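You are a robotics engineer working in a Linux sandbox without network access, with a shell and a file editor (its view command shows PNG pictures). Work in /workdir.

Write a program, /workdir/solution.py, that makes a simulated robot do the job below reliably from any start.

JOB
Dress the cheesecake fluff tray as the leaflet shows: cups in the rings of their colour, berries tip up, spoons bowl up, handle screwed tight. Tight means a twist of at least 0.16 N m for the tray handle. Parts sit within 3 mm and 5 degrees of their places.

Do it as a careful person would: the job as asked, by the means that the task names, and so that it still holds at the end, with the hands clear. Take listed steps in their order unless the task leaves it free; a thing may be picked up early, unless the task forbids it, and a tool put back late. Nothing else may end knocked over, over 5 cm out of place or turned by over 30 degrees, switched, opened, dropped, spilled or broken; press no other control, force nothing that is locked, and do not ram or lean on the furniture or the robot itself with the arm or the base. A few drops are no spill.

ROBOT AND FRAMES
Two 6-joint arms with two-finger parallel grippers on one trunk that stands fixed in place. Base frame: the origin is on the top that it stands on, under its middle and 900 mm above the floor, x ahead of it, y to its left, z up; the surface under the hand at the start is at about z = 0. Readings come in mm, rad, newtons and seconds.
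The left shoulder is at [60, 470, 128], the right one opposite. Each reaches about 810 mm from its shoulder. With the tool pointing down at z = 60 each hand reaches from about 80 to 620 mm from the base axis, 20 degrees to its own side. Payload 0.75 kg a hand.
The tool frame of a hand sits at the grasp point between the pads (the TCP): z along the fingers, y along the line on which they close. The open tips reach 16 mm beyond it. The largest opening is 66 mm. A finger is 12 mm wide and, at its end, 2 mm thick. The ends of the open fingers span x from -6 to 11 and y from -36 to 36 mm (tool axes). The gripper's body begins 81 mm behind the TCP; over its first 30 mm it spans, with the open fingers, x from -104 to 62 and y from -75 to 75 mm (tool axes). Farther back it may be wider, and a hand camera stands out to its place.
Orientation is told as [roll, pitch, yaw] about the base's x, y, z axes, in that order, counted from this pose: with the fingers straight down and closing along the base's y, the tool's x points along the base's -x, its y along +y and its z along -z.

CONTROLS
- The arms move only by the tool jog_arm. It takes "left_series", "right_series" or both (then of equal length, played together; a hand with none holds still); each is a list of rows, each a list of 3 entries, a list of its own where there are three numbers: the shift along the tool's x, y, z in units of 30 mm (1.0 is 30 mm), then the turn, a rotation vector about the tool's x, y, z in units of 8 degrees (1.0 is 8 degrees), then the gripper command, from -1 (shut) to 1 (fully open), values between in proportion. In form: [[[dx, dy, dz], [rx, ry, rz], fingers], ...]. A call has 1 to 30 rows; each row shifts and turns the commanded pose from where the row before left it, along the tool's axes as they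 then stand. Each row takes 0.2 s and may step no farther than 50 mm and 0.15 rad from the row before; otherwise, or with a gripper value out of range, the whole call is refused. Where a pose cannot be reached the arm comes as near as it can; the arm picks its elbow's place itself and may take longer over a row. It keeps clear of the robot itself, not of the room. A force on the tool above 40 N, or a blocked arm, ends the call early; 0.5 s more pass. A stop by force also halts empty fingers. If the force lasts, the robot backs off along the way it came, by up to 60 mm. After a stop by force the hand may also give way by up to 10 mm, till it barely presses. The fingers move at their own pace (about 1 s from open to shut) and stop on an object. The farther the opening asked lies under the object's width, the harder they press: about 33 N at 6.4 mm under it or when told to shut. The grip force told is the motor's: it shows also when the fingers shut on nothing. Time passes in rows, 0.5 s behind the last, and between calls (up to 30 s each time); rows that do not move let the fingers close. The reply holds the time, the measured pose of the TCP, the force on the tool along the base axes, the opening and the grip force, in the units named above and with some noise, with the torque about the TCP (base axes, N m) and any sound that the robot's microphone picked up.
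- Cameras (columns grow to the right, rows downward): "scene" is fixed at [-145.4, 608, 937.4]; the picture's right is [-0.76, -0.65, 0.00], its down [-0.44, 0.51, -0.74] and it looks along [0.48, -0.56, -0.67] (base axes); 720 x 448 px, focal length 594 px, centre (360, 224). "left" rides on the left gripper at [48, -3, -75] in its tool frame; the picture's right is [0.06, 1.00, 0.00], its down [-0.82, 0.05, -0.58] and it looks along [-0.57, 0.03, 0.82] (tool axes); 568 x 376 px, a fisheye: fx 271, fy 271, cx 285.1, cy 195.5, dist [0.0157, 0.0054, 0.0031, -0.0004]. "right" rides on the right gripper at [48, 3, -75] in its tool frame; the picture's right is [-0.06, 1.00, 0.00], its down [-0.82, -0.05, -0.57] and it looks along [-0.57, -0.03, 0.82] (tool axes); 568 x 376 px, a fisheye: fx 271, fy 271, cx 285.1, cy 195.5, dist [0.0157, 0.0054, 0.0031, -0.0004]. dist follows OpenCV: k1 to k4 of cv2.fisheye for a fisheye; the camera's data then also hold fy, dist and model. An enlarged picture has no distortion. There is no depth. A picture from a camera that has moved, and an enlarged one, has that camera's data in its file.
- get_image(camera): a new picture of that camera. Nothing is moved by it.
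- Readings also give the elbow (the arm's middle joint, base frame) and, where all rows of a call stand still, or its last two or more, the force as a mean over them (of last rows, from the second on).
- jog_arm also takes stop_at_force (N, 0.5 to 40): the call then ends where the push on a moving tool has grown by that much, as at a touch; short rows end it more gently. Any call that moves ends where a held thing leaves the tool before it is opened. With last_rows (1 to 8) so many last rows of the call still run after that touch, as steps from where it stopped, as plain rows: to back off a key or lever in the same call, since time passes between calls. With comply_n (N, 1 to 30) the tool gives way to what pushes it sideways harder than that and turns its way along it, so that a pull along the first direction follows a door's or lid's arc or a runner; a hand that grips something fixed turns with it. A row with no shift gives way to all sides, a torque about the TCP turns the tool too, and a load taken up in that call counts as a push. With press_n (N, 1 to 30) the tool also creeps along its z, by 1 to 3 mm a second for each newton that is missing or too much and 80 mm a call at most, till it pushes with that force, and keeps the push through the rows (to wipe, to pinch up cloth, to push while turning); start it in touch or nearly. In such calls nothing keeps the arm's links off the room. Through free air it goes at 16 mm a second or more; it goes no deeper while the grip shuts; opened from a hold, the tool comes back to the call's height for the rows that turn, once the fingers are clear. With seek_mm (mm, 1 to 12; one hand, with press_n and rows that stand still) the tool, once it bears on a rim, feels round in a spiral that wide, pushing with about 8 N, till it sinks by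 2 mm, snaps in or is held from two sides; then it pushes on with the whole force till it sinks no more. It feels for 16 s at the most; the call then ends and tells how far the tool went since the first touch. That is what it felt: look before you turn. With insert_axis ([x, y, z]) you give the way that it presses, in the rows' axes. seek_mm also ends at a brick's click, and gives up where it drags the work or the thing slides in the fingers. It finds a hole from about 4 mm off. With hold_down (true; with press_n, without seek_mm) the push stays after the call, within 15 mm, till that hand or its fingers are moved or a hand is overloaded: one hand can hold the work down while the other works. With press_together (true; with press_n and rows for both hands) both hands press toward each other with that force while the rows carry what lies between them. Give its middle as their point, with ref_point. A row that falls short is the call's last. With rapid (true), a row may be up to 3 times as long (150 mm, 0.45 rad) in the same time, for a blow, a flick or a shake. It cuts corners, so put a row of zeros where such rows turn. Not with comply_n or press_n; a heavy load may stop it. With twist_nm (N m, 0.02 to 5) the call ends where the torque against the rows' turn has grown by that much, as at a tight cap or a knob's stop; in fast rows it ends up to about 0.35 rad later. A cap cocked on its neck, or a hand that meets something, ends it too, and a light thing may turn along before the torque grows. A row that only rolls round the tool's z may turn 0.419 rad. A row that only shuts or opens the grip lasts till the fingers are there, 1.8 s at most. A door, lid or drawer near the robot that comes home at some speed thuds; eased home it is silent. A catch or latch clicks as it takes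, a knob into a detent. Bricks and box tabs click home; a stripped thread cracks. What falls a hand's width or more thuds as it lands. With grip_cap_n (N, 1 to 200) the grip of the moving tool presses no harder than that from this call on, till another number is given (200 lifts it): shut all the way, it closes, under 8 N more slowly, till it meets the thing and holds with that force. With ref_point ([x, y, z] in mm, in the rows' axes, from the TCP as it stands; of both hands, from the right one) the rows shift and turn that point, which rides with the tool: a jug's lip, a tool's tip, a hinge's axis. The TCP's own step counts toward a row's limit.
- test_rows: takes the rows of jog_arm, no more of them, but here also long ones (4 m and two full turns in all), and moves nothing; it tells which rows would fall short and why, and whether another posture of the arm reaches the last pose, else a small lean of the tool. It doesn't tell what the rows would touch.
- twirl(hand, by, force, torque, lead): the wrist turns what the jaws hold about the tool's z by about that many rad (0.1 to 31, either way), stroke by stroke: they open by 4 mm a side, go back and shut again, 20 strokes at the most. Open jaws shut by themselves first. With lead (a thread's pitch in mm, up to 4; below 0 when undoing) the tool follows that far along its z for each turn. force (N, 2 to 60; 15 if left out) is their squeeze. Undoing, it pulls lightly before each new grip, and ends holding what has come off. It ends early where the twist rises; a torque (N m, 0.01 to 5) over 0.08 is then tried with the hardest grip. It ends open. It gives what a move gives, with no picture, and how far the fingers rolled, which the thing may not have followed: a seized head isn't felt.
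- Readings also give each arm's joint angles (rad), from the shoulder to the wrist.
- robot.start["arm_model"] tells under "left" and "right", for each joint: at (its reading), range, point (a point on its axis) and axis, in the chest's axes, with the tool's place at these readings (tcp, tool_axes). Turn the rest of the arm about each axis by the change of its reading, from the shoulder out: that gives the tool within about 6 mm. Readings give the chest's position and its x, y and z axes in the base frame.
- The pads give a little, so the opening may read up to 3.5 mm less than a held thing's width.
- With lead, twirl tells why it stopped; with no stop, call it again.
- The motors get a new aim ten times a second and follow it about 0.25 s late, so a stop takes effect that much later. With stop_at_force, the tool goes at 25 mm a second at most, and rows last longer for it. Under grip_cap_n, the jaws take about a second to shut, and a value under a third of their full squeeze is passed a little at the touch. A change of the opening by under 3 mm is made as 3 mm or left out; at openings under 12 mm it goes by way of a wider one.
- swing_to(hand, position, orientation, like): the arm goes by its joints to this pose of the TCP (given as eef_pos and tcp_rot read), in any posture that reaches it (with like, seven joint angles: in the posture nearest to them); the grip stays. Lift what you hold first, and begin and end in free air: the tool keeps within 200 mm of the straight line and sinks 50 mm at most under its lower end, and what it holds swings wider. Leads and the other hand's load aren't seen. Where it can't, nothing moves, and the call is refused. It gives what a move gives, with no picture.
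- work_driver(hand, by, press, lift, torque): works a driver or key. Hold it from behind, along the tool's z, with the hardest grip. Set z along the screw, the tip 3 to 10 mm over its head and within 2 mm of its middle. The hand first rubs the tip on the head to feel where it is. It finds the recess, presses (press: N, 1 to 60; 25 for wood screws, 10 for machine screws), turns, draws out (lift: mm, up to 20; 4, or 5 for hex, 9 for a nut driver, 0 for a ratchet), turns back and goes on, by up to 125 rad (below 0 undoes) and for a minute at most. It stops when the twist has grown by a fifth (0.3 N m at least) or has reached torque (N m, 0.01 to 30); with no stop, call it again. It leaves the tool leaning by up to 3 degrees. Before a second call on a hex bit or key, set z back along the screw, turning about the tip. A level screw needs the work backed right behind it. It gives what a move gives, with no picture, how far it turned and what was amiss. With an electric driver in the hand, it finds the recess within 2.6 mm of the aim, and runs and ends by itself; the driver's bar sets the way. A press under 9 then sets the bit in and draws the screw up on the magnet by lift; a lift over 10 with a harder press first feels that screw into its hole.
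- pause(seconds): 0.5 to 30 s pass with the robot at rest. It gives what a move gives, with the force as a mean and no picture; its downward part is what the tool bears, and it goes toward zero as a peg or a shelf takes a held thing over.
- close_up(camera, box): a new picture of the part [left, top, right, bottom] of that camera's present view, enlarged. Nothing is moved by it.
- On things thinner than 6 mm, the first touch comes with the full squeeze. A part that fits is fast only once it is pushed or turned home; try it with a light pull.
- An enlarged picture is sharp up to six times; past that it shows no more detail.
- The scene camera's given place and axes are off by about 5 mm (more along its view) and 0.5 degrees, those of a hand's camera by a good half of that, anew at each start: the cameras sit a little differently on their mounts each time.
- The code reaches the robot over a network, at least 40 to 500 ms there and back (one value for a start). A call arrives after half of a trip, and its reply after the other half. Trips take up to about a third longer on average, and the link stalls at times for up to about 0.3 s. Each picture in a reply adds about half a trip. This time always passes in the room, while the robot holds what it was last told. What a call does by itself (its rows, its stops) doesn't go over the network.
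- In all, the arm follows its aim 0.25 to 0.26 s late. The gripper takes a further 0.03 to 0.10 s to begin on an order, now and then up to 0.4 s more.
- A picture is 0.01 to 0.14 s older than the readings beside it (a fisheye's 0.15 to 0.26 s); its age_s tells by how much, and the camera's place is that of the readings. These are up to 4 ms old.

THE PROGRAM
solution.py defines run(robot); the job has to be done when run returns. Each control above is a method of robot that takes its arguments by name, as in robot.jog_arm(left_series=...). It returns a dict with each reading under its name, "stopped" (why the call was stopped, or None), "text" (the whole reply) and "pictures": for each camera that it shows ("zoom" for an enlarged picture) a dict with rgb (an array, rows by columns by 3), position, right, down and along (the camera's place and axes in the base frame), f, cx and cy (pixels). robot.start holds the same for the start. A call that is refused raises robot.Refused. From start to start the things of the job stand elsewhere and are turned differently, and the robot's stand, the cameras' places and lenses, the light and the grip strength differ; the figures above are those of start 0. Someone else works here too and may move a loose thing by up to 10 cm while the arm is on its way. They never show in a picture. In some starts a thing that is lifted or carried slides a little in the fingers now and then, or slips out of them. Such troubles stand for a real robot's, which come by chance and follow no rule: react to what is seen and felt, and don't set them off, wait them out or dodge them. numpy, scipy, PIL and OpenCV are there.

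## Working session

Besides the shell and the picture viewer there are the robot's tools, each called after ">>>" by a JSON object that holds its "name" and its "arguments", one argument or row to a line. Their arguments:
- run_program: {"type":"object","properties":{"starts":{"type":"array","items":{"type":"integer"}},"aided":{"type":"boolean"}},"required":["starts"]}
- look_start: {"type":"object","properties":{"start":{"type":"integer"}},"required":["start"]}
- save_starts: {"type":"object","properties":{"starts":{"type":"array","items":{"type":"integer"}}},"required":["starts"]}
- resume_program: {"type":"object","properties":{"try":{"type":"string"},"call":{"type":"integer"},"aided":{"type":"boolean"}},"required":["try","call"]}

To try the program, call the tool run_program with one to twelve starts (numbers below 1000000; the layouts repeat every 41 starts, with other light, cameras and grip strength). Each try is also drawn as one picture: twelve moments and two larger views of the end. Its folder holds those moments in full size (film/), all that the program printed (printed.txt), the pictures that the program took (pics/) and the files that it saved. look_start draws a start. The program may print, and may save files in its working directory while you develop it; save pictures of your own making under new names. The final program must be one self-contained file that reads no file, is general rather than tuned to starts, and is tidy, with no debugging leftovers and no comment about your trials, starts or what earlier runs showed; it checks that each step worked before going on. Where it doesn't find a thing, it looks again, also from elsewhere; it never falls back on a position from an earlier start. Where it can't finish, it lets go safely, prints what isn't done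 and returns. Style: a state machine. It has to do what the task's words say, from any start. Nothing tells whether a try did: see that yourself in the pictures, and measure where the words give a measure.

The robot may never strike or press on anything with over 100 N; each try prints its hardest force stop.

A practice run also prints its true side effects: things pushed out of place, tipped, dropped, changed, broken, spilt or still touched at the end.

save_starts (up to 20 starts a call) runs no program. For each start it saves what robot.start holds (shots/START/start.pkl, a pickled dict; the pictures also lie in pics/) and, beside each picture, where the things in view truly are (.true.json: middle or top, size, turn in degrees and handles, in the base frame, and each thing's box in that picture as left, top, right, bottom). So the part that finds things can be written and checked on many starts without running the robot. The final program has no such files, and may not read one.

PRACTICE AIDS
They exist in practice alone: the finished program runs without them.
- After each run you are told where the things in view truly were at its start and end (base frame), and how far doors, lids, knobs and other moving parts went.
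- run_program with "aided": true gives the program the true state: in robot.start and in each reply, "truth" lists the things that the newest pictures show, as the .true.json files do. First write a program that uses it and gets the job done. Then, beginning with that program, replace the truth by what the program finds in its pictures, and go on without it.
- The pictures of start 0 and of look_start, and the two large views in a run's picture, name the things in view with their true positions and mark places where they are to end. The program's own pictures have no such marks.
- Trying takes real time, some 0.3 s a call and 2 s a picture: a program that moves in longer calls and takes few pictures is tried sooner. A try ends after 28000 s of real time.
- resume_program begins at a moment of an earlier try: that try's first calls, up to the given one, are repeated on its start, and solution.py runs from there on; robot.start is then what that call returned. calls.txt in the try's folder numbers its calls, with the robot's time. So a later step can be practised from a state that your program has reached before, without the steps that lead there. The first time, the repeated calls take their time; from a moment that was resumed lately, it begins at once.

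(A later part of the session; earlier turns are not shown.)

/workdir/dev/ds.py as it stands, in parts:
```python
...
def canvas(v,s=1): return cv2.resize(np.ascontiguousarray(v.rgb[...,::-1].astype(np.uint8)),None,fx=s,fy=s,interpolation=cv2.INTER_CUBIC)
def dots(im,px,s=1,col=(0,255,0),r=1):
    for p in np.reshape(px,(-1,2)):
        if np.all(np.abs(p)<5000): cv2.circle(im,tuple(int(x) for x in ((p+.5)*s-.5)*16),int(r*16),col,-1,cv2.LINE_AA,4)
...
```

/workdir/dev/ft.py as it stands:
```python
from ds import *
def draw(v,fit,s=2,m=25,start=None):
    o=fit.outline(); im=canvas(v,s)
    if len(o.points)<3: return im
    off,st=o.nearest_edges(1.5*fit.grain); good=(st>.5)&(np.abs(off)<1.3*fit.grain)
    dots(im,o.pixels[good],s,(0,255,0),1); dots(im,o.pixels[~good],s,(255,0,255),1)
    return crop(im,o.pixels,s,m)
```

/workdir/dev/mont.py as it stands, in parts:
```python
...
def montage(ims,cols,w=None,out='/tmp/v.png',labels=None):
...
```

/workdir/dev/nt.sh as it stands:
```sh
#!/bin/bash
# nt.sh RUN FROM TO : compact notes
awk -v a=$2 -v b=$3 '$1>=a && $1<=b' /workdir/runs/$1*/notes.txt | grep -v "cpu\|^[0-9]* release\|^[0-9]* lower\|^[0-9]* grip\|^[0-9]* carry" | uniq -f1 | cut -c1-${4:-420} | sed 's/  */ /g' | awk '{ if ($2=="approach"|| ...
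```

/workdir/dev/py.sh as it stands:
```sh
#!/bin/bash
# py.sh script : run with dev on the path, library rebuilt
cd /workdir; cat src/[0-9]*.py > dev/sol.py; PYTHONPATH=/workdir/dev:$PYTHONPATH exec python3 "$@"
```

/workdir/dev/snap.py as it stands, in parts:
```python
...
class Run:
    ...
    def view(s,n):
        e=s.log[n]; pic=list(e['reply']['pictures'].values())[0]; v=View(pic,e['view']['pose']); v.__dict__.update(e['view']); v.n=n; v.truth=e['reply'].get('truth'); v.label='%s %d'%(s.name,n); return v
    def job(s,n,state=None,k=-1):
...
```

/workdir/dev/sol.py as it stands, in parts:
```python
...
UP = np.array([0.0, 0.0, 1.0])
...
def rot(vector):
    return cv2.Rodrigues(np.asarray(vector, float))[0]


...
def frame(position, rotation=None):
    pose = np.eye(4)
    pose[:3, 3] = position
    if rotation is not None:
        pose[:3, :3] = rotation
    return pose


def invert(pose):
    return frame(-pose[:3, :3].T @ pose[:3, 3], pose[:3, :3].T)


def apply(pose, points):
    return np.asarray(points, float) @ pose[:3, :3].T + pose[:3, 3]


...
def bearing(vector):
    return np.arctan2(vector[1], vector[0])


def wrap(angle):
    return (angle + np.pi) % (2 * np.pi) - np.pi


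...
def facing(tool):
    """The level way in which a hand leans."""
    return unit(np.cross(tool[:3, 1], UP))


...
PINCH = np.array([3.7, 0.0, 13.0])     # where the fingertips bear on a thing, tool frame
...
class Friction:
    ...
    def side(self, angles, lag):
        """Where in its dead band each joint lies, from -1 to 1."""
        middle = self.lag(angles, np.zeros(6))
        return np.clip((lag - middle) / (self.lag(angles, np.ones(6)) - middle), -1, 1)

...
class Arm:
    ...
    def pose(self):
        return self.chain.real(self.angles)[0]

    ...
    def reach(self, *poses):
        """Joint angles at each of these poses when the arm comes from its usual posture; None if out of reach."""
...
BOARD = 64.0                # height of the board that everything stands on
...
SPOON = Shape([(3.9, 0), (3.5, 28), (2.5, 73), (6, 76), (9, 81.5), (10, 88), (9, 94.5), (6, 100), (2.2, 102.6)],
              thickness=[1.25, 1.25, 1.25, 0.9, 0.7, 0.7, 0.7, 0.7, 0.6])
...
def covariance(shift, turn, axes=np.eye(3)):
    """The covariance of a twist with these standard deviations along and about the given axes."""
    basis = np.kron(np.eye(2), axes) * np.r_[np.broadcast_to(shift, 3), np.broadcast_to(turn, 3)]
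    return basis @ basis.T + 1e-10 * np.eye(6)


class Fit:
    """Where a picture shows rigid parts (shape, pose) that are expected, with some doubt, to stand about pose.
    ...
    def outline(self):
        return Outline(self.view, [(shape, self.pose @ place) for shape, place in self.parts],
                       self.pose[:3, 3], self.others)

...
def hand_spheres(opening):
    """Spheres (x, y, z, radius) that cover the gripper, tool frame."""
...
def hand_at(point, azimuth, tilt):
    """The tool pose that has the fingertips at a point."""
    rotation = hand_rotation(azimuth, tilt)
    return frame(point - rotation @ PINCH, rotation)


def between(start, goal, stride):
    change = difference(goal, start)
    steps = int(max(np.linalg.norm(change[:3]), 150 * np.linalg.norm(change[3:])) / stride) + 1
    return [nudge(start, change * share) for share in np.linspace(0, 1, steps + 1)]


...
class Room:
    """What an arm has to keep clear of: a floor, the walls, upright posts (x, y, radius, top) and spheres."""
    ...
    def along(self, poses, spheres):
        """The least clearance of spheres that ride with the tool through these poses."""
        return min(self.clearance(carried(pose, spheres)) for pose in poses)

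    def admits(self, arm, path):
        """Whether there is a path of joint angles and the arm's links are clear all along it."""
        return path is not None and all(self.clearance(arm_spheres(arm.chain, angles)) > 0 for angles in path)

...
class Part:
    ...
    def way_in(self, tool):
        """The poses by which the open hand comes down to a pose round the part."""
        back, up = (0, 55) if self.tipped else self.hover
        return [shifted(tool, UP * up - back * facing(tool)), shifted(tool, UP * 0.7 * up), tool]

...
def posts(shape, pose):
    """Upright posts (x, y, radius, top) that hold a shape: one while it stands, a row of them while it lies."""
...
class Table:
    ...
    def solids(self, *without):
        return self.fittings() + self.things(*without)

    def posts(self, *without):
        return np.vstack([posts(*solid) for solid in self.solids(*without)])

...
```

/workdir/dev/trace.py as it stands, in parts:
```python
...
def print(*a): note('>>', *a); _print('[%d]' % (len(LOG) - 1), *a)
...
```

```bash
cd /workdir && cat > dev/sppitch.py <<'EOF'
import sys,re; from snap import *
ims=[]
for name in sys.argv[1:]:
    r=Run(name)
    for i,(n,x,_) in enumerate(r.snaps):
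        if x!='lower': continue
        j=r.job(n,'lower')
        if j.part.name!='spoon': continue
        out=[]
        for k in [k for k in range(r.snaps[i-1][0],n+1) if r.log[k]['name']=='close_up'][::2]:
            v=r.view(k); pose=v.hand@j.held; pinch=frame(apply(v.hand,PINCH))
            d=covariance((0.7,0.6,2.0),(0.008,0.04,0.0),rot(UP*bearing(facing(v.hand))))
            f=Fit(v,[(SPOON,pose)],pinch,d,j.table.solids(j.part)); p=f.pose@invert(pinch)@pose
            b=[t for t in v.truth or [] if 'spoon' in t['name'] and np.linalg.norm(t['centre']-apply(p,UP*51))<16]
            out.append('true %s fit %.1f (was %.1f) foot %s %.2f'%(b and b[0]['tilt'],np.degrees(p[1,2]),np.degrees(pose[1,2]),p[:3,3]-pose[:3,3],f.score))
            if name[-1]=='7' and k in (195,303,336,393,365,239):
                im=canvas(v,1.5); dots(im,f.outline().pixels,1.5,(0,255,0),.8); ims.append(im)
        print(name[-2:],n,' | '.join(out))
if ims: montage(ims,3,w=560)
EOF
bash dev/py.sh dev/sppitch.py 023_start7 023_start10
```

```text
t7 197 true 4 fit 2.5 (was 2.5) foot [-0.  -0.  -0.2] 0.62 | true 4 fit 1.9 (was 2.8) foot [ 0.   1.  -0.9] 0.64
t7 210 true 4 fit 2.0 (was 2.3) foot [-0.1  0.4 -0.3] 0.62 | true 4 fit 1.7 (was 2.2) foot [-0.   0.5 -0.4] 0.63
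t7 241 true 3 fit 1.4 (was 1.6) foot [ 0.1  0.2 -0.6] 0.68 | true 4 fit 1.3 (was 1.8) foot [ 0.   0.5 -0.5] 0.69
t7 277 true 1 fit 2.6 (was 2.3) foot [ 0.  -0.3 -0. ] 0.64 | true 1 fit 1.9 (was 2.3) foot [-0.   0.5  0.4] 0.64
t7 305 true 3 fit 1.4 (was 1.7) foot [-0.1  0.3 -0.2] 0.67 | true 4 fit 1.9 (was 2.0) foot [ 0.   0.1 -0.1] 0.67
t7 338 true 6 fit 2.4 (was 2.4) foot [ 0.  -0.2  1. ] 0.77 | true 6 fit 0.3 (was 2.5) foot [0.1 2.7 0. ] 0.76
t7 352 true 7 fit 2.2 (was 2.3) foot [-0.1  0.   0.3] 0.76 | true 6 fit 2.3 (was 2.1) foot [-0.  -0.4  0.5] 0.71
t7 367 true 7 fit 1.9 (was 2.1) foot [0.1 0.2 0.2] 0.75 | true 7 fit 2.6 (was 2.2) foot [-0.1 -0.7  0.8] 0.72
t7 381 true 6 fit 2.4 (was 2.2) foot [ 0.  -0.3  0.8] 0.72 | true 6 fit 2.1 (was 2.2) foot [-0.  0. -0.] 0.69
t7 395 true 8 fit 2.6 (was 2.6) foot [-0.2 -0.1  0.8] 0.76 | true 8 fit 0.9 (was 2.4) foot [0.1 1.9 1.6] 0.76
t7 426 true 4 fit 2.0 (was 2.3) foot [-0.   0.4 -0.3] 0.67 | true 4 fit 2.1 (was 2.4) foot [ 0.   0.4 -0.4] 0.70
t7 453 true 4 fit 1.2 (was 2.3) foot [0.1 1.3 0.7] 0.63 | true 3 fit 2.2 (was 2.3) foot [-0.  -0.   0.1] 0.69
t7 824 true 3 fit 2.5 (was 2.3) foot [-0.  -0.2 -0. ] 0.69 | true 3 fit 2.5 (was 2.4) foot [ 0.  -0.1 -0.1] 0.67
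t7 918 true 4 fit 2.3 (was 2.4) foot [-0.   0.1  0.2] 0.67 | true 3 fit 2.0 (was 2.2) foot [0.  0.2 0.2] 0.65
10 216 true 3 fit 1.1 (was 1.3) foot [-0.1  0.2 -0.5] 0.58 | true 4 fit 1.7 (was 2.1) foot [ 0.1  0.5 -0.4] 0.54
10 249 true 5 fit 1.1 (was 2.3) foot [ 0.   1.4 -0.6] 0.73 | true 5 fit 1.3 (was 2.5) foot [ 0.1  1.4 -0.3] 0.66
10 264 true 4 fit -0.4 (was 2.2) foot [0.  3.2 0.1] 0.72 | true 4 fit -0.6 (was 2.2) foot [0.2 3.5 0.5] 0.71
10 297 true 4 fit 1.9 (was 2.3) foot [-0.1  0.4  0. ] 0.69 | true 4 fit 2.0 (was 2.3) foot [-0.   0.1 -0.1] 0.63
10 331 true 4 fit 2.1 (was 2.3) foot [0.1 0.2 0.1] 0.69 | true 4 fit 1.7 (was 2.1) foot [ 0.   0.4 -0.4] 0.68
10 360 true 4 fit 1.7 (was 2.4) foot [-0.2  0.8 -0.6] 0.71 | true 4 fit 2.1 (was 2.1) foot [ 0.   0.1 -0.1] 0.72
10 371 true 3 fit 1.6 (was 1.8) foot [ 0.1  0.3 -0.1] 0.73 | true 3 fit 1.0 (was 1.7) foot [-0.1  0.8 -0.8] 0.67
10 384 true 2 fit 1.9 (was 1.9) foot [ 0.   0.1 -0. ] 0.68 | true 2 fit 1.7 (was 1.8) foot [-0.1  0.2 -0.1] 0.70
10 417 true 2 fit -0.3 (was 2.3) foot [0.  3.  0.3] 0.69 | true 2 fit 1.3 (was 2.1) foot [-0.1  0.9 -1.1] 0.69
10 444 true 3 fit 1.7 (was 2.0) foot [ 0.1  0.4 -0.4] 0.69 | true 3 fit 1.8 (was 1.9) foot [ 0.   0.2 -0.2] 0.70
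```

View /tmp/v.png

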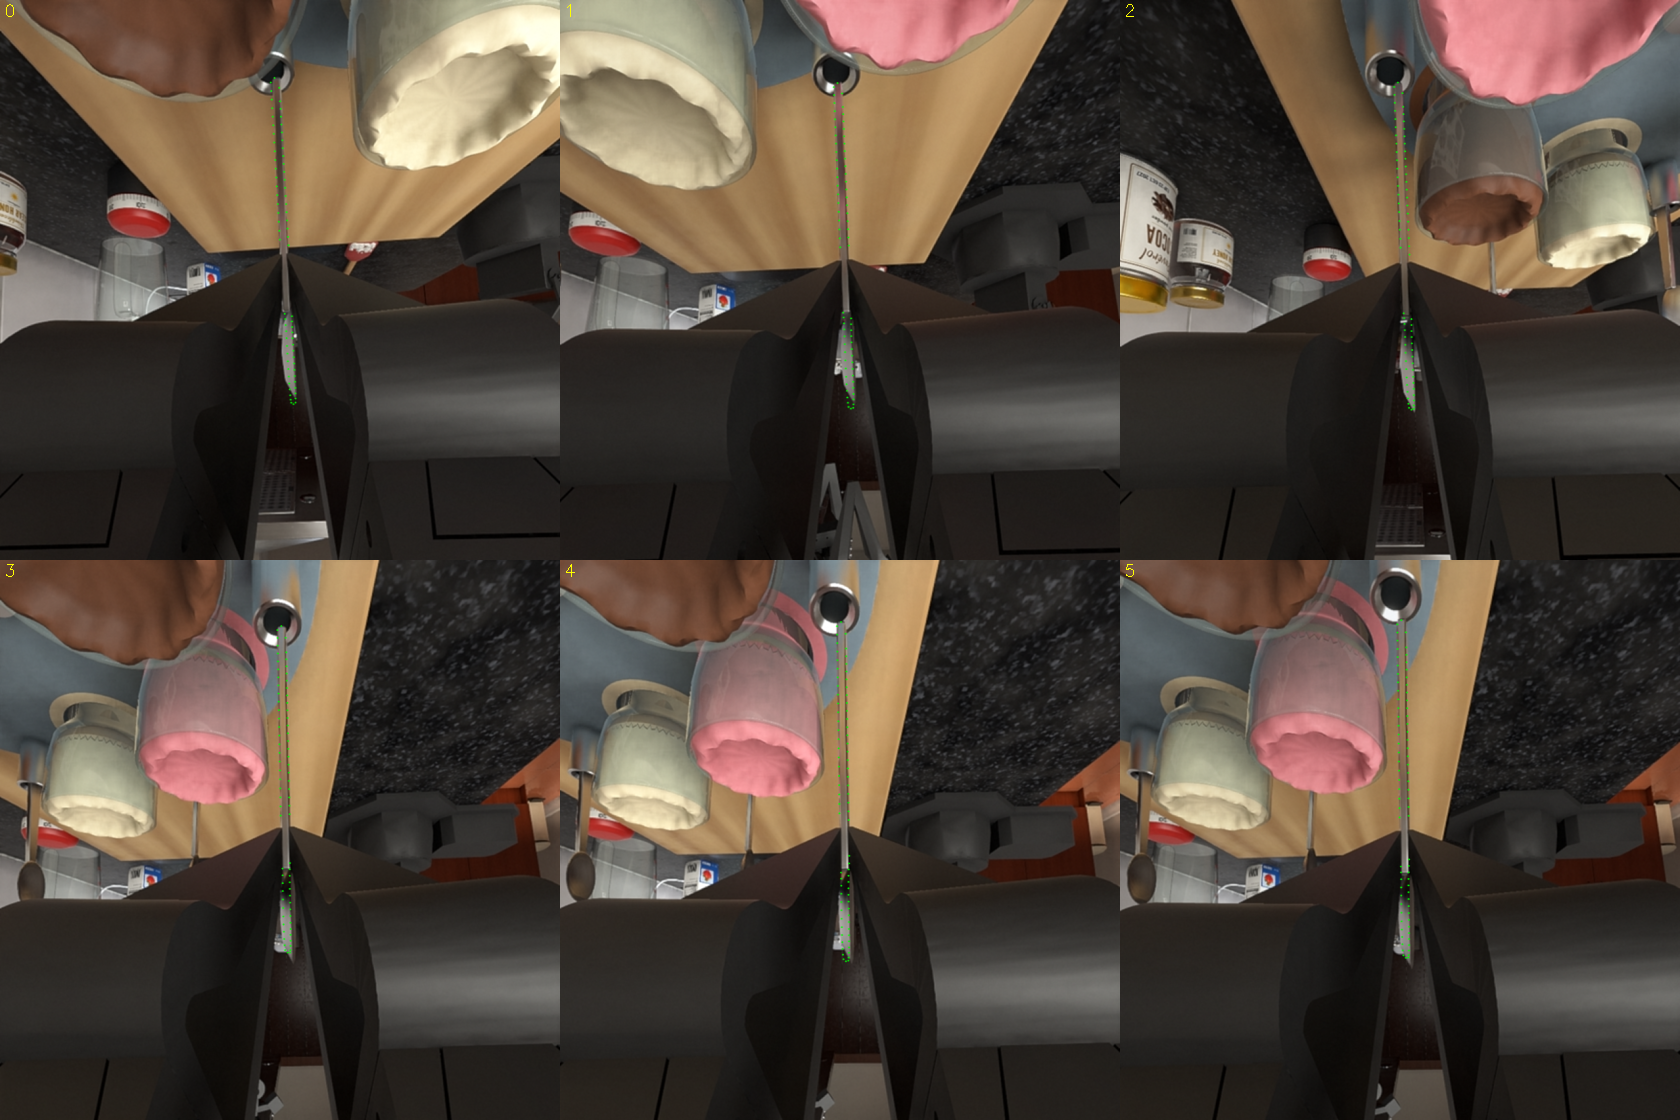

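```bash
cd /workdir && cat > /tmp/a.py <<'EOF'
from snap import *
r=Run('023_start5'); j=r.job(929,'approach'); t=j.table
for part in [p for p in t.parts if p.name=='spoon']:
  room=Room(BOARD,t.posts(part)); out=[]
  for pinch,opening in ((63,30),(63,18),(70,18),(86,20)):
    o=[]
    for arm in j.arms:
      best=[]
      for tilt in (35,42,48,53,57,62):
        for az in (90,270):
          tool=part.pose@hand_at(UP*pinch,np.radians(az),np.radians(tilt)); way=part.way_in(tool)
          if abs(wrap(bearing(facing(tool))-bearing(tool[:3,3]-arm.chain.shoulder)))>1.9: continue
          gap=room.along([s for a,b in zip(way,way[1:]) for s in between(a,b,13)],hand_spheres(opening))
          ok=room.admits(arm,arm.reach(*way))
          if ok: best.append((round(gap),tilt))
      o.append(arm.side[0]+str(max(best) if best else None))
    out.append(' '.join(o))
  print((part.pose-t.tray)[:2,3].round(),' | '.join(out))
EOF
bash dev/py.sh /tmp/a.py; bash dev/nt.sh 023_start7 897 1100 | cut -c1-600 | sed 's/| judge cu[^|]*//g; s/|[0-9]*f14[^|]*//g'
```

```text
[-104.   -0.] r(-1, 35) l(-3, 35) | r(0, 35) l(-3, 35) | r(6, 35) l(3, 35) | r(13, 42) l(13, 35)
[52. 90.] r(-12, 35) l(11, 42) | r(-11, 42) l(13, 62) | r(-10, 35) l(13, 62) | r(-4, 35) l(13, 62)
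[ 52. -90.] r(8, 35) l(-13, 35) | r(13, 42) l(-11, 35) | r(13, 62) l(-11, 35) | r(13, 62) l(-5, 35)
[104.   0.] r(-1, 35) l(-4, 35) | r(1, 35) l(-4, 35) | r(6, 35) l(3, 35) | r(13, 42) l(13, 35)
[-52. -90.] r(9, 48) l(-13, 35) | r(13, 62) l(-11, 35) | r(13, 62) l(-11, 35) | r(13, 62) l(-5, 35)
[-52.  90.] r(-12, 35) l(11, 35) | r(-11, 42) l(13, 62) | r(-10, 35) l(13, 62) | r(-4, 35) l(13, 62)
 | >> The spoon sits 3.0 mm and 3.6 degrees off. | judge sp [383. 133.] .54 [-.8 2.9 -.1] 3.6 true (377, 132, 134, 3) | judge sp [279. 133.] .52 [1.9 .7 .3] 2.1 true (276, 131, 134, 3) | judge sp [227.
897 approach spoon [382.6 132.4 82.5] @1933 |901f9 .53/.80 [-.1 .3 .1 .1 0. .1] |902f1 .77/.81 [0 0. -.2 0 0. 0 ] | b [382.5 134.6 133.7] true ([377, 132, 134], -90, 3) | width 1.5 22.7 tilt 50.3 |912f1 .66/.81 [-.4 0. 2. 0 -.5 0 ] |913f9 .45/.35 [-.2 .1 .7 .2 0 .2] |914f1 .87/.13 [.1 .7 -.1 0 0. 0 ] |916f1 .64/.81 [0 0. -.1 0. 0 0 ] |917f9 .46/.49 [-.4 .3 .1 .2 -.1 .3] |918f1 .71/.56 [.3 .4 -.2 0. 0. 0. ] | miss [1.2 -1.5 1.9 -.5 -.6 -.4] [1.4, .6, 5.8]
924 check  |926f9 .53/.81 [.1 .7 .1 .2 0 .1] |927f1 .76/.79 [-.1 .1 -.2 0. 0. 0 ] |927f1 .57/.73 [.9 0. .1 0 -.9 0. ] | judge sp [383. 132.] .57 [-.3 -1.5 0. ] 2.4 true (377, 132, 134, 3) | b [382.6 134.4 133.8] true ([377, 132, 134], -91, 3)
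927 approach berry [301.4 71.9 96.3] @1985 | b [309.2 85.9 94.4] true None
927 approach handle [226.4 -303.5 64. ] @1985 |931f1 .75/1.00 [.6 1.1 -.7 .1 -.1 0. ] | b [227. -302.4 134.4] true None | >> In grip: the right arm was stopped in row 5 (right hand): the held thing left the tool; the commanded pose is now the measured one.
936 recover 
938 search [227. -302.4 93.8]  | candidates .79(226,-302,63|0) .42(225,-303,80|1) .38(336,43,87|5) .33(191,-204,77|91) | examine [226.8 -302.7 134.9] 0 -> (array([227.3, -302.2, 135.1]), 0, -127) | b [227.3 -302.2 135.1] true None
950 approach berry [301.4 71.9 96.3] @2036 | b [309.2 85.9 94.4] true None
950 approach handle [227.3 -302.2 64.1] @2036 |952f1 .76/1.00 [-.5 -.2 -.7 .2 -.1 0. ] | b [226.8 -302.4 134.4] true None | width 28.5 22.4 tilt 25.85 |957f1 .71/.95 [.9 .5 -.1 .5 -.3 0. ] |958f20 .58/.26 [.1 -.7 .8 -.2 .2 .4] |962f1 .72/.95 [.1 .1 -.1 0 0. 0 ] |963f20 .58/.27 [.1 -.7 1.1 -.3 .2 .2] | miss [.4 -.5 -2.2 -.5 .3 -.3] [6.9, 13.9, 4.6]
969 check  |971f20 .61/.28 [.1 -.8 .5 -.1 .1 .2] |971f1 .72/1.00 [0 .8 -1.1 .3 -.1 0 ] | judge ha [331. 42.] .72 [-.2 .1 -1.1] .4 true None | b [330.6 42.3 162. ] true None
971 approach berry [301.4 71.9 96.3] @2076 | b [309.2 85.9 94.4] true None
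971 screw @2076 |973f20 .59/.26 [0 -.6 .7 -.1 .1 .4]
1035 approach berry [301.4 71.9 96.3] @2272 | b [309.2 85.9 94.4] true None
1035 inspect  
```

```bash
cd /workdir && wc -l src/* && cat src/00* 2>/dev/null; cat src/10_geometry.py src/20_view.py src/30_arm.py
```

```text
   124 src/10_geometry.py
   133 src/20_view.py
   315 src/30_arm.py
   109 src/40_tray.py
   297 src/45_shapes.py
   102 src/47_scan.py
   147 src/50_room.py
   300 src/60_parts.py
   678 src/70_job.py
  2205 total
from copy import copy
from itertools import islice, product

import cv2
import numpy as np
from scipy.ndimage import gaussian_filter1d, maximum_filter
from scipy.optimize import linear_sum_assignment
from scipy.spatial.distance import cdist
from scipy.spatial.transform import Rotation

UP = np.array([0.0, 0.0, 1.0])
HAND_DOWN = np.diag([-1.0, 1.0, -1.0])


class Trouble(Exception):
    """A step did not work and cannot be put right where it stands."""


class TrayMoved(Trouble):
    """The tray is not seen where it is believed to be."""


# ---------------------------------------------------------------- geometry

def rot(vector):
    return cv2.Rodrigues(np.asarray(vector, float))[0]


def rotvec(matrix):
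    return Rotation.from_matrix(matrix).as_rotvec()


def frame(position, rotation=None):
    pose = np.eye(4)
    pose[:3, 3] = position
    if rotation is not None:
        pose[:3, :3] = rotation
    return pose


def invert(pose):
    return frame(-pose[:3, :3].T @ pose[:3, 3], pose[:3, :3].T)


def apply(pose, points):
    return np.asarray(points, float) @ pose[:3, :3].T + pose[:3, 3]


def nudge(pose, twist):
    """The pose shifted by twist[:3] and turned about its own origin by twist[3:]."""
    return frame(pose[:3, 3] + twist[:3], rot(twist[3:]) @ pose[:3, :3])


def shifted(pose, by):
    return frame(pose[:3, 3] + by, pose[:3, :3])


def difference(pose, origin):
    """The twist that nudges origin into pose."""
    return np.r_[pose[:3, 3] - origin[:3, 3], rotvec(pose[:3, :3] @ origin[:3, :3].T)]


def unit(vectors):
    return vectors / (np.linalg.norm(vectors, axis=-1, keepdims=True) + 1e-12)


def heading(angle):
    return np.stack([np.cos(angle), np.sin(angle), np.zeros_like(angle)], -1)


def bearing(vector):
    return np.arctan2(vector[1], vector[0])


def wrap(angle):
    return (angle + np.pi) % (2 * np.pi) - np.pi


def span(a, b):
    """Distance in plan."""
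    return float(np.hypot(a[0] - b[0], a[1] - b[1]))


def around(count):
    return heading(np.arange(count) * 2 * np.pi / count)


def lean(pose):
    """The angle between a pose's z axis and the vertical."""
    return float(np.arccos(np.clip(pose[2, 2], -1, 1)))


def upright(pose):
    """The pose with its lean taken out."""
    return frame(pose[:3, 3], rot(unit(np.cross(pose[:3, 2], UP)) * lean(pose)) @ pose[:3, :3])


def spun(pose, angle):
    """The pose turned about its own z axis."""
    return pose @ frame([0, 0, 0], rot(UP * angle))


def hand_rotation(azimuth, tilt):
    """Fingers leaning by tilt from straight down toward azimuth, closing level."""
    return rot(UP * azimuth) @ rot([0.0, -tilt, 0.0]) @ HAND_DOWN


def facing(tool):
    """The level way in which a hand leans."""
    return unit(np.cross(tool[:3, 1], UP))


def orthonormal(columns):
    u, _, vt = np.linalg.svd(np.array(columns, float).T)
    return u @ vt


def lever(offset):
    """Maps a twist about a point to the same twist about a point offset from it."""
    matrix = np.eye(6)
    matrix[:3, 3:] = np.cross(np.eye(3), offset).T
    return matrix


# ---------------------------------------------------------------- pictures

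def camera_frame(picture):
    return frame(picture["position"], orthonormal([picture["right"], picture["down"], picture["along"]]))


class View:
    """A picture together with the pose of the camera that took it."""

    def __init__(self, picture, pose):
        self.rgb = np.asarray(picture["rgb"], np.float32)
        self.pose = pose
        self.focal = picture["f"]
        self.centre = np.array([picture["cx"], picture["cy"]]) - 0.5
        self.fisheye = np.array(picture["dist"]) if picture.get("model") == "fisheye" else None
        self.size = np.array(self.rgb.shape[1::-1])
        self.fields = {}

    @property
    def eye(self):
        return self.pose[:3, 3]

    def moved(self, by):
        """The same picture, with its camera and hand moved."""
        view = copy(self)
        view.pose, view.hand = by @ self.pose, by @ self.hand
        return view

    def _stretch(self, angle):
        return 1 + np.polyval(np.r_[self.fisheye[::-1], 0.0], angle ** 2)

    def project(self, points):
        local = (np.asarray(points, float) - self.eye) @ self.pose[:3, :3]
        if self.fisheye is None:
            return local[..., :2] / np.maximum(local[..., 2:], 1e-3) * self.focal + self.centre
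        radius = np.hypot(local[..., 0], local[..., 1]) + 1e-9
        angle = np.minimum(np.arctan2(radius, local[..., 2]), 1.8)
        return local[..., :2] * (angle * self._stretch(angle) / radius * self.focal)[..., None] + self.centre

    def ray(self, pixels):
        flat = (np.asarray(pixels, float) - self.centre) / self.focal
        radius = np.linalg.norm(flat, axis=-1, keepdims=True) + 1e-9
        angle = np.arctan(radius)
        if self.fisheye is not None:
            for _ in range(6):
                angle = radius / self._stretch(angle)
        return np.concatenate([flat * np.sin(angle) / radius, np.cos(angle)], -1) @ self.pose[:3, :3].T

    def hit(self, pixels, height):
        ray = self.ray(pixels)
        return self.eye + ray * ((height - self.eye[2]) / np.minimum(ray[..., 2:], -1e-3))

    def contains(self, pixels, margin=4):
        inside = np.all((pixels >= margin) & (pixels <= self.size - 1 - margin), -1)
        if self.fisheye is not None:
            inside &= np.linalg.norm(pixels - self.centre, axis=-1) < 1.06 * self.focal
        return inside

    def colours(self, pixels, image=None):
        image = self.rgb if image is None else image
        grid = np.asarray(pixels, np.float32).reshape(-1, pixels.shape[-2], 2)
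        values = cv2.remap(image, grid, None, cv2.INTER_LINEAR, borderMode=cv2.BORDER_REPLICATE)
        return values.reshape(pixels.shape[:-1] + image.shape[2:])

    def scale(self, point):
        """Pixels per millimetre at a point."""
        return self.focal / np.linalg.norm(point - self.eye)


class Profiles:
    """The colours of a picture along short lines across a model's curves."""

    STEP = 0.5
    PAD = 8

    def __init__(self, view, points, tangents, outward, reach):
        self.points = points
        self.origin = view.project(points)
        along = unit(view.project(points + 0.1 * tangents) - self.origin)
        self.normal = np.stack([along[:, 1], -along[:, 0]], 1)
        side = np.sum((view.project(points + 0.1 * outward) - self.origin) * self.normal, 1)
        self.normal *= np.where(side < 0, -1.0, 1.0)[:, None]
        steps = int(np.ceil(reach / self.STEP)) + self.PAD
        self.offsets = np.arange(-steps, steps + 1) * self.STEP
        line = self.origin[:, None] + self.offsets[:, None] * self.normal[:, None]
        self.rgb = sum(view.colours(line + k * along[:, None]) for k in (-1, 0, 1)) / 3
        self.in_view = view.contains(self.origin, 6)
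        self.taper = np.exp(-0.3 * (self.offsets / reach) ** 2)
        self.taper[:self.PAD] = self.taper[-self.PAD:] = 0

    def slope(self, values):
        """How much the values rise outward across an edge."""
        return gaussian_filter1d(values, 2, axis=1, order=1) * 5

    def best(self, strength):
        """The strongest edge of each line: its pixel, its strength, the colours inside and outside."""
        rows = np.arange(len(strength))
        index = np.clip((strength * self.taper).argmax(1), self.PAD, len(self.offsets) - 1 - self.PAD)
        near = self.rgb[rows[:, None], index[:, None] + np.arange(-5, 6)]
        inside, outside = near[:, 0], near[:, -1]
        step = outside - inside
        share = np.einsum("nkc,nc->nk", near - inside[:, None], step) / (np.sum(step ** 2, 1)[:, None] + 1e-6)
        shift = np.clip(5.5 - np.clip(share, -0.3, 1.3).sum(1), -2.5, 2.5) * self.STEP
        pixels = self.origin + (self.offsets[index] + shift)[:, None] * self.normal
        return pixels, strength[rows, index], inside, outside


def align(view, pose, points, pixels, normals, spread, prior):
    """Moves a rigid model, about the origin of pose, till its points fall on the edges found for them.

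    prior holds the expected size of each part of the twist. Gives the new pose, the
    misfit of each point in pixels and the information matrix of the twist.
    """
    local = apply(invert(pose), points)
    start, stiffness = pose, np.diag(1 / np.asarray(prior, float) ** 2)
    for _ in range(8):
        world = apply(pose, local)
        seen = view.project(world)
        misfit = np.sum((pixels - seen) * normals, 1)
        gradient = np.stack([np.sum((view.project(world + 0.01 * axis) - seen) * normals, 1) / 0.01
                             for axis in np.eye(3)], 1)
        jacobian = np.hstack([gradient, np.cross(world - pose[:3, 3], gradient)])
        weighted = jacobian.T / (spread ** 2 + misfit ** 2)
        information = weighted @ jacobian
        pull = weighted @ misfit - stiffness @ difference(pose, start)
        pose = nudge(pose, np.linalg.solve(information + stiffness, pull))
    return pose, misfit, information


def warmth(rgb):
    return np.log((rgb[..., 0] + 12) / (rgb[..., 2] + 12))


# ---------------------------------------------------------------- the arms

PINCH = np.array([3.7, 0.0, 13.0])     # where the fingertips bear on a thing, tool frame
FULL_OPENING = 65.9
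WRIST_TO_TCP = 200.0


class Chain:
    """An arm as its motors see it, and the errors by which the real arm differs from that."""

    # joint zeros, base shift and turn, camera shift and turn, bending under the hand's weight
    EXPECTED = np.r_[0.02, 0.01, 0.015, 0.05, 0.04, 0.04, 15, 15, 8, 0.008, 0.008, 0.1,
                     2.5, 2.5, 2.5, 0.005, 0.005, 0.005, 1e-6, 0.002, 0.003, 0.006, 0.006, 1e-6]

    def __init__(self, start, side):
        model = start["arm_model"][side]
        self.driven = [i for i, axis in enumerate(model["axis"]) if np.any(axis)]
        chest = np.array(start[side + "_eef_pos"]) - model["tcp"]
        self.rest = np.array(model["at"])[self.driven]
        self.limits = np.array(model["range"])[self.driven]
        self.points = np.array(model["point"])[self.driven] + chest
        self.axes = unit(np.array(model["axis"])[self.driven])
        self.tool = frame(model["tcp"] + chest, orthonormal(model["tool_axes"]))
        self.mount = invert(read_pose(start, side)) @ camera_frame(start["pictures"][side])
        self.length = np.linalg.norm(np.diff(self.points[[1, 2, 4]], axis=0), axis=1).sum()
        self.errors = np.zeros(len(self.EXPECTED))

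    def nominal(self, angles):
        """Tool pose, Jacobian and joint places for these joint angles."""
        pose, axes, points = np.eye(4), np.empty((6, 3)), np.empty((6, 3))
        for i in range(6):
            axes[i], points[i] = pose[:3, :3] @ self.axes[i], apply(pose, self.points[i])
            turn = rot(self.axes[i] * (angles[i] - self.rest[i]))
            pose = pose @ frame(self.points[i] - turn @ self.points[i], turn)
        pose = pose @ self.tool
        return pose, np.vstack([np.cross(axes, pose[:3, 3] - points).T, axes.T]), points

    def weight_torques(self, angles):
        pose, jacobian, _ = self.nominal(angles)
        return -0.01 * (lever(-125 * pose[:3, 2]) @ jacobian)[2]

    def real(self, angles):
        """As nominal, for the arm with its errors."""
        bent = angles + self.errors[:6] + self.errors[18:] * self.weight_torques(angles)
        pose, jacobian, points = self.nominal(bent)
        base = nudge(frame(self.points[1]), self.errors[6:12]) @ frame(-self.points[1])
        return base @ pose, np.kron(np.eye(2), base[:3, :3]) @ jacobian, apply(base, points)

    @property
    def shoulder(self):
        return self.points[1] + self.errors[6:9]

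    def strain(self, pose):
        """How far the arm has to stretch for a tool pose; 1 is as far as it can."""
        return np.linalg.norm(apply(pose, [0, 0, -WRIST_TO_TCP]) - self.shoulder) / (self.length - 6)

    def real_mount(self):
        return nudge(self.mount, self.errors[12:18])

    def solve(self, target, angles, model):
        """The joint angles near these at which the model has the target pose, or None."""
        for _ in range(40):
            pose, jacobian, _ = model(angles)
            step = np.linalg.solve(jacobian, difference(target, pose))
            largest = np.abs(step).max()
            angles = angles + step * min(1.0, 0.25 / (largest + 1e-12))
            if largest < 2e-4:
                return angles
        return None

    def calibrate(self, sightings, fingers):
        """Fits the errors to camera poses seen at known joint angles and to the camera's pose on the tool.

        Gives how far each sighting lies from the fit, in its own standard deviations.
        """
        trust = np.ones(len(sightings))
        for _ in range(6):
            normal = np.diag(1 / self.EXPECTED ** 2)
            pull = -normal @ self.errors
            misfits = []
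            for (angles, seen, information), share in zip(sightings, trust):
                tool, jacobian, _ = self.real(angles)
                camera = tool @ self.real_mount()
                joints = lever(camera[:3, 3] - tool[:3, 3]) @ jacobian
                effect = np.hstack([joints, lever(camera[:3, 3] - self.shoulder), np.kron(np.eye(2), tool[:3, :3]),
                                    joints * self.weight_torques(angles)])
                misfit = difference(seen, camera)
                misfits.append(np.sqrt(misfit @ information @ misfit / 6))
                normal = normal + share * effect.T @ information @ effect
                pull = pull + share * effect.T @ information @ misfit
            if fingers is not None:
                normal[12:18, 12:18] += fingers[1]
                pull[12:18] += fingers[1] @ difference(fingers[0], self.real_mount())
            self.errors = self.errors + np.linalg.solve(normal, pull)
            misfits = np.array(misfits)
            trust = 1 / (1 + (misfits / max(3.0, 2 * np.median(misfits))) ** 2)
        return misfits


def read_pose(reply, side):
    rotation = Rotation.from_euler("xyz", reply[side + "_tcp_rot"]).as_matrix() @ HAND_DOWN
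    return frame(reply[side + "_eef_pos"], rotation)


class Friction:
    """How far each joint trails its command, learnt from the moves made.

    The state holds, six values each: the offset of the commanded pose, the dead bands, their
    growth with the load, the sag under the load, and a part that drifts as the joints turn.
    """

    OFFSET = np.r_[4.0, 4.0, 4.0, 0.01, 0.01, 0.01]

    def __init__(self, chain):
        self.chain, self.origin = chain, chain.tool[:3, 3]
        self.state = np.r_[np.zeros(6), 0.0027, 0.005, 0.009, 0.003, 0.004, 0.003, 0, 0.003, 0, 0, 0, 0,
                           0, -0.005, -0.003, 0, 0, 0, np.zeros(6)]
        self.doubt = np.diag(np.r_[self.OFFSET, 0.3 * self.state[6:12], 0, 0.001, 0, 0, 0, 0,
                                   0, 0.003, 0.002, 0.003, 0.003, 0, np.full(6, 0.002)] ** 2)

    def _terms(self, angles, side):
        pose, jacobian, _ = self.chain.nominal(angles)
        load = self.chain.weight_torques(angles)
        return np.hstack([np.linalg.solve(jacobian, lever(pose[:3, 3] - self.origin)), np.diag(side),
                          np.diag(side * np.abs(load)), np.diag(load), np.eye(6)])

    def lag(self, angles, side):
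        return self._terms(angles, side) @ self.state

    def side(self, angles, lag):
        """Where in its dead band each joint lies, from -1 to 1."""
        middle = self.lag(angles, np.zeros(6))
        return np.clip((lag - middle) / (self.lag(angles, np.ones(6)) - middle), -1, 1)

    def forget_offset(self, origin):
        self.origin = origin
        self.state[:6] = self.doubt[:6] = self.doubt[:, :6] = 0
        self.doubt[:6, :6] = np.diag(self.OFFSET ** 2)

    def learn(self, angles, lag, side, travel):
        keep = np.r_[np.ones(24), np.full(6, np.exp(-0.02 - 3 * np.abs(travel).max()))]
        self.state *= keep
        self.doubt = self.doubt * np.outer(keep, keep) + np.diag(1 - keep ** 2) * 0.003 ** 2
        for row, seen, way, far in zip(self._terms(angles, side), lag, side, travel):
            if abs(way) > 0.99 and abs(far) > 0.0015:
                surprise = seen - row @ self.state
                noise = 0.0025 ** 2 + 0.15 * surprise ** 2
                gain = self.doubt @ row / (row @ self.doubt @ row + noise)
                self.state += gain * surprise
                self.doubt -= np.outer(gain, row @ self.doubt)
        self.state[6:18] = np.maximum(self.state[6:18], np.r_[np.full(6, 0.001), np.zeros(6)])


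class Arm:
    """Moves one hand to real poses and takes its pictures."""

    def __init__(self, robot, side):
        self.robot, self.side = robot, side
        self.chain = Chain(robot.start, side)
        self.friction = Friction(self.chain)
        self.lens = View(robot.start["pictures"][side], np.eye(4))
        self.sign = 1 if side == "left" else -1
        self.grip = 1.0
        self.angles = self.chain.rest
        self.read(robot.start)
        self.command = self.angles.copy()

    def read(self, reply):
        self.reply = reply
        rough = np.array(reply[self.side + "_joint angles"])[self.chain.driven]
        self._locate(read_pose(reply, self.side), rough)
        self.opening = reply[self.side + "_width"]

    def _locate(self, pose, rough):
        exact = self.chain.solve(pose, rough, self.chain.nominal)
        self.angles = exact if exact is not None and np.abs(exact - rough).max() < 0.05 else rough

    @property
    def pose(self):
        return self.chain.real(self.angles)[0]

    def _view(self, picture):
        self._locate(camera_frame(picture) @ invert(self.chain.mount), self.angles)
        view = View(picture, None)
        view.angles, view.opening = self.angles, self.opening
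        return self.posed(view)

    def posed(self, view):
        """A view of this arm's with the poses of its hand and camera as the arm's model now has them."""
        view.hand = self.chain.real(view.angles)[0]
        view.pose = view.hand @ self.chain.real_mount()
        return view

    def look(self):
        return self._view(self.robot.get_image(camera=self.side)["pictures"][self.side])

    def look_at(self, points, margin=12):
        """An enlarged picture of what lies round these points."""
        self.lens.pose = self.pose @ self.chain.real_mount()
        pixels = self.lens.project(np.atleast_2d(points))
        half = np.clip(np.ptp(pixels, axis=0).max() / 2 + margin, 45, self.lens.size.min() / 2 - 1)
        middle = np.clip((pixels.min(0) + pixels.max(0)) / 2, half, self.lens.size - half)
        box = [int(v) for v in np.r_[middle - half, middle + half]]
        return self._view(self.robot.close_up(camera=self.side, box=box)["pictures"]["zoom"])

    def trace(self, poses, stride=25.0, angles=None):
        """Joint angles along straight lines through the poses, easing off at the end; None if out of reach."""
        angles = self.angles if angles is None else angles
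        here, path = self.chain.real(angles)[0], []
        for goal in poses:
            change = difference(goal, here)
            length = max(np.linalg.norm(change[:3]), 250 * np.linalg.norm(change[3:]), 1e-6)
            marks = list(np.linspace(0, 1, int(np.ceil(length / stride)) + 1)[1:])
            if goal is poses[-1] and length / len(marks) > 6:
                marks.insert(-1, 1 - 0.3 / len(marks))
            for mark in marks:
                angles = self.chain.solve(nudge(here, change * mark), angles, self.chain.real)
                if angles is None or not self.within_limits(angles):
                    return None
                path.append(angles)
            here = goal
        return path

    def within_limits(self, angles):
        low, high = self.chain.limits.T
        points = self.chain.nominal(angles)[2]
        bend = np.cross(points[2] - points[1], points[4] - points[2]) @ np.cross(UP, points[4] - points[1])
        stretch = np.linalg.norm(points[4] - points[1])
        return np.all((angles > low + 0.04) & (angles < high - 0.04)) and bend > 0 and stretch < self.chain.length - 3

    def reach(self, *poses):
        """Joint angles at each of these poses when the arm comes from its usual posture; None if out of reach."""
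        if any(self.chain.strain(pose) > 0.99 for pose in poses):
            return None
        angles, postures = self.chain.rest.copy(), []
        angles[0] = bearing(apply(poses[0], [0, 0, -WRIST_TO_TCP]) - self.chain.shoulder)
        angles[5] = 0.0
        for pose in poses:
            path = self.trace([pose], 70.0, angles)
            if path is None:
                return None
            angles = path[-1]
            postures.append(angles)
        return postures

    def _rows(self, commands):
        """Rows for jog_arm, and the joint command that each ends at."""
        rows, ends, last = [], [], self.command
        for command in commands:
            here = self.chain.nominal(last)[0]
            change = difference(self.chain.nominal(command)[0], here)
            parts = int(max(np.linalg.norm(change[:3]) / 45, np.linalg.norm(change[3:]) / 0.135)) + 1
            for part in range(1, parts + 1):
                ends.append(last + (command - last) * part / parts)
                there = self.chain.nominal(ends[-1])[0]
                step = invert(here) @ there
                rows.append([(step[:3, 3] / 30).tolist(), (np.degrees(rotvec(step[:3, :3])) / 8).tolist(), self.grip])
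                here = there
            last = command
        return rows, ends

    def _jog(self, rows, **options):
        self.read(self.robot.jog_arm(**{self.side + "_series": rows}, **options))
        if self.reply["stopped"]:
            self.command = self.angles.copy()
            self.friction.forget_offset(self.pose[:3, 3])
            raise Trouble("the %s arm was %s" % (self.side, self.reply["stopped"]))

    def move(self, *poses, stride=25.0, free=True):
        """Moves through the poses with each joint's lag added; free tells that nothing is touched on the way."""
        path = self.trace(poses, stride)
        if path is None:
            raise Trouble("the %s arm cannot reach a pose it needs" % self.side)
        previous = turned = self.angles
        side = self.friction.side(previous, self.command - previous)
        commands = []
        for angles in path:
            step = angles - previous
            turned = np.where(step * side < 0, previous, turned)
            side = np.clip(side + step / 0.0006, -1, 1)
            commands.append(angles + self.friction.lag(angles, side))
            previous = angles
        rows, ends = self._rows(commands + commands[-1:])
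        for first in range(0, len(rows), 30):
            self._jog(rows[first:first + 30])
            self.command = ends[min(first + 30, len(rows)) - 1]
        if free:
            self.friction.learn(self.angles, self.command - self.angles, side, previous - turned)

    def miss(self, target, point=PINCH):
        """How far a point of the tool frame lies from where the target pose would put it."""
        return apply(self.pose, point) - apply(target, point)

    def aimed(self, target, point=PINCH):
        """The pose that puts a point of the tool frame where the target does, and leaves a slight lean as it is."""
        turn = difference(self.pose, target)[3:]
        rotation = rot(turn * min(1.0, 0.012 / (np.linalg.norm(turn) + 1e-9))) @ target[:3, :3]
        return frame(apply(target, point) - rotation @ point, rotation)

    def settle(self, target, point=PINCH, within=(0.7, 0.7, 1.5), tries=6, free=True):
        """Corrects in small steps till the point of the tool frame is where the target pose puts it."""
        for attempt in range(tries):
            if np.linalg.norm(self.miss(target, point) / within) < 1 + 0.12 * attempt:
                break
            self.move(self.aimed(target, point), free=free)

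    def set_opening(self, opening, force=200):
        self.grip = float(np.clip(2 * opening / FULL_OPENING - 1, -1, 1))
        self._jog([[[0, 0, 0], [0, 0, 0], self.grip]] * 3, grip_cap_n=force)

    def twist(self):
        """The torque that resists a clockwise turn of the hand about its fingers."""
        return float(-np.array(self.reply[self.side + "_wrist_torque"]) @ self.pose[:3, 2])
```

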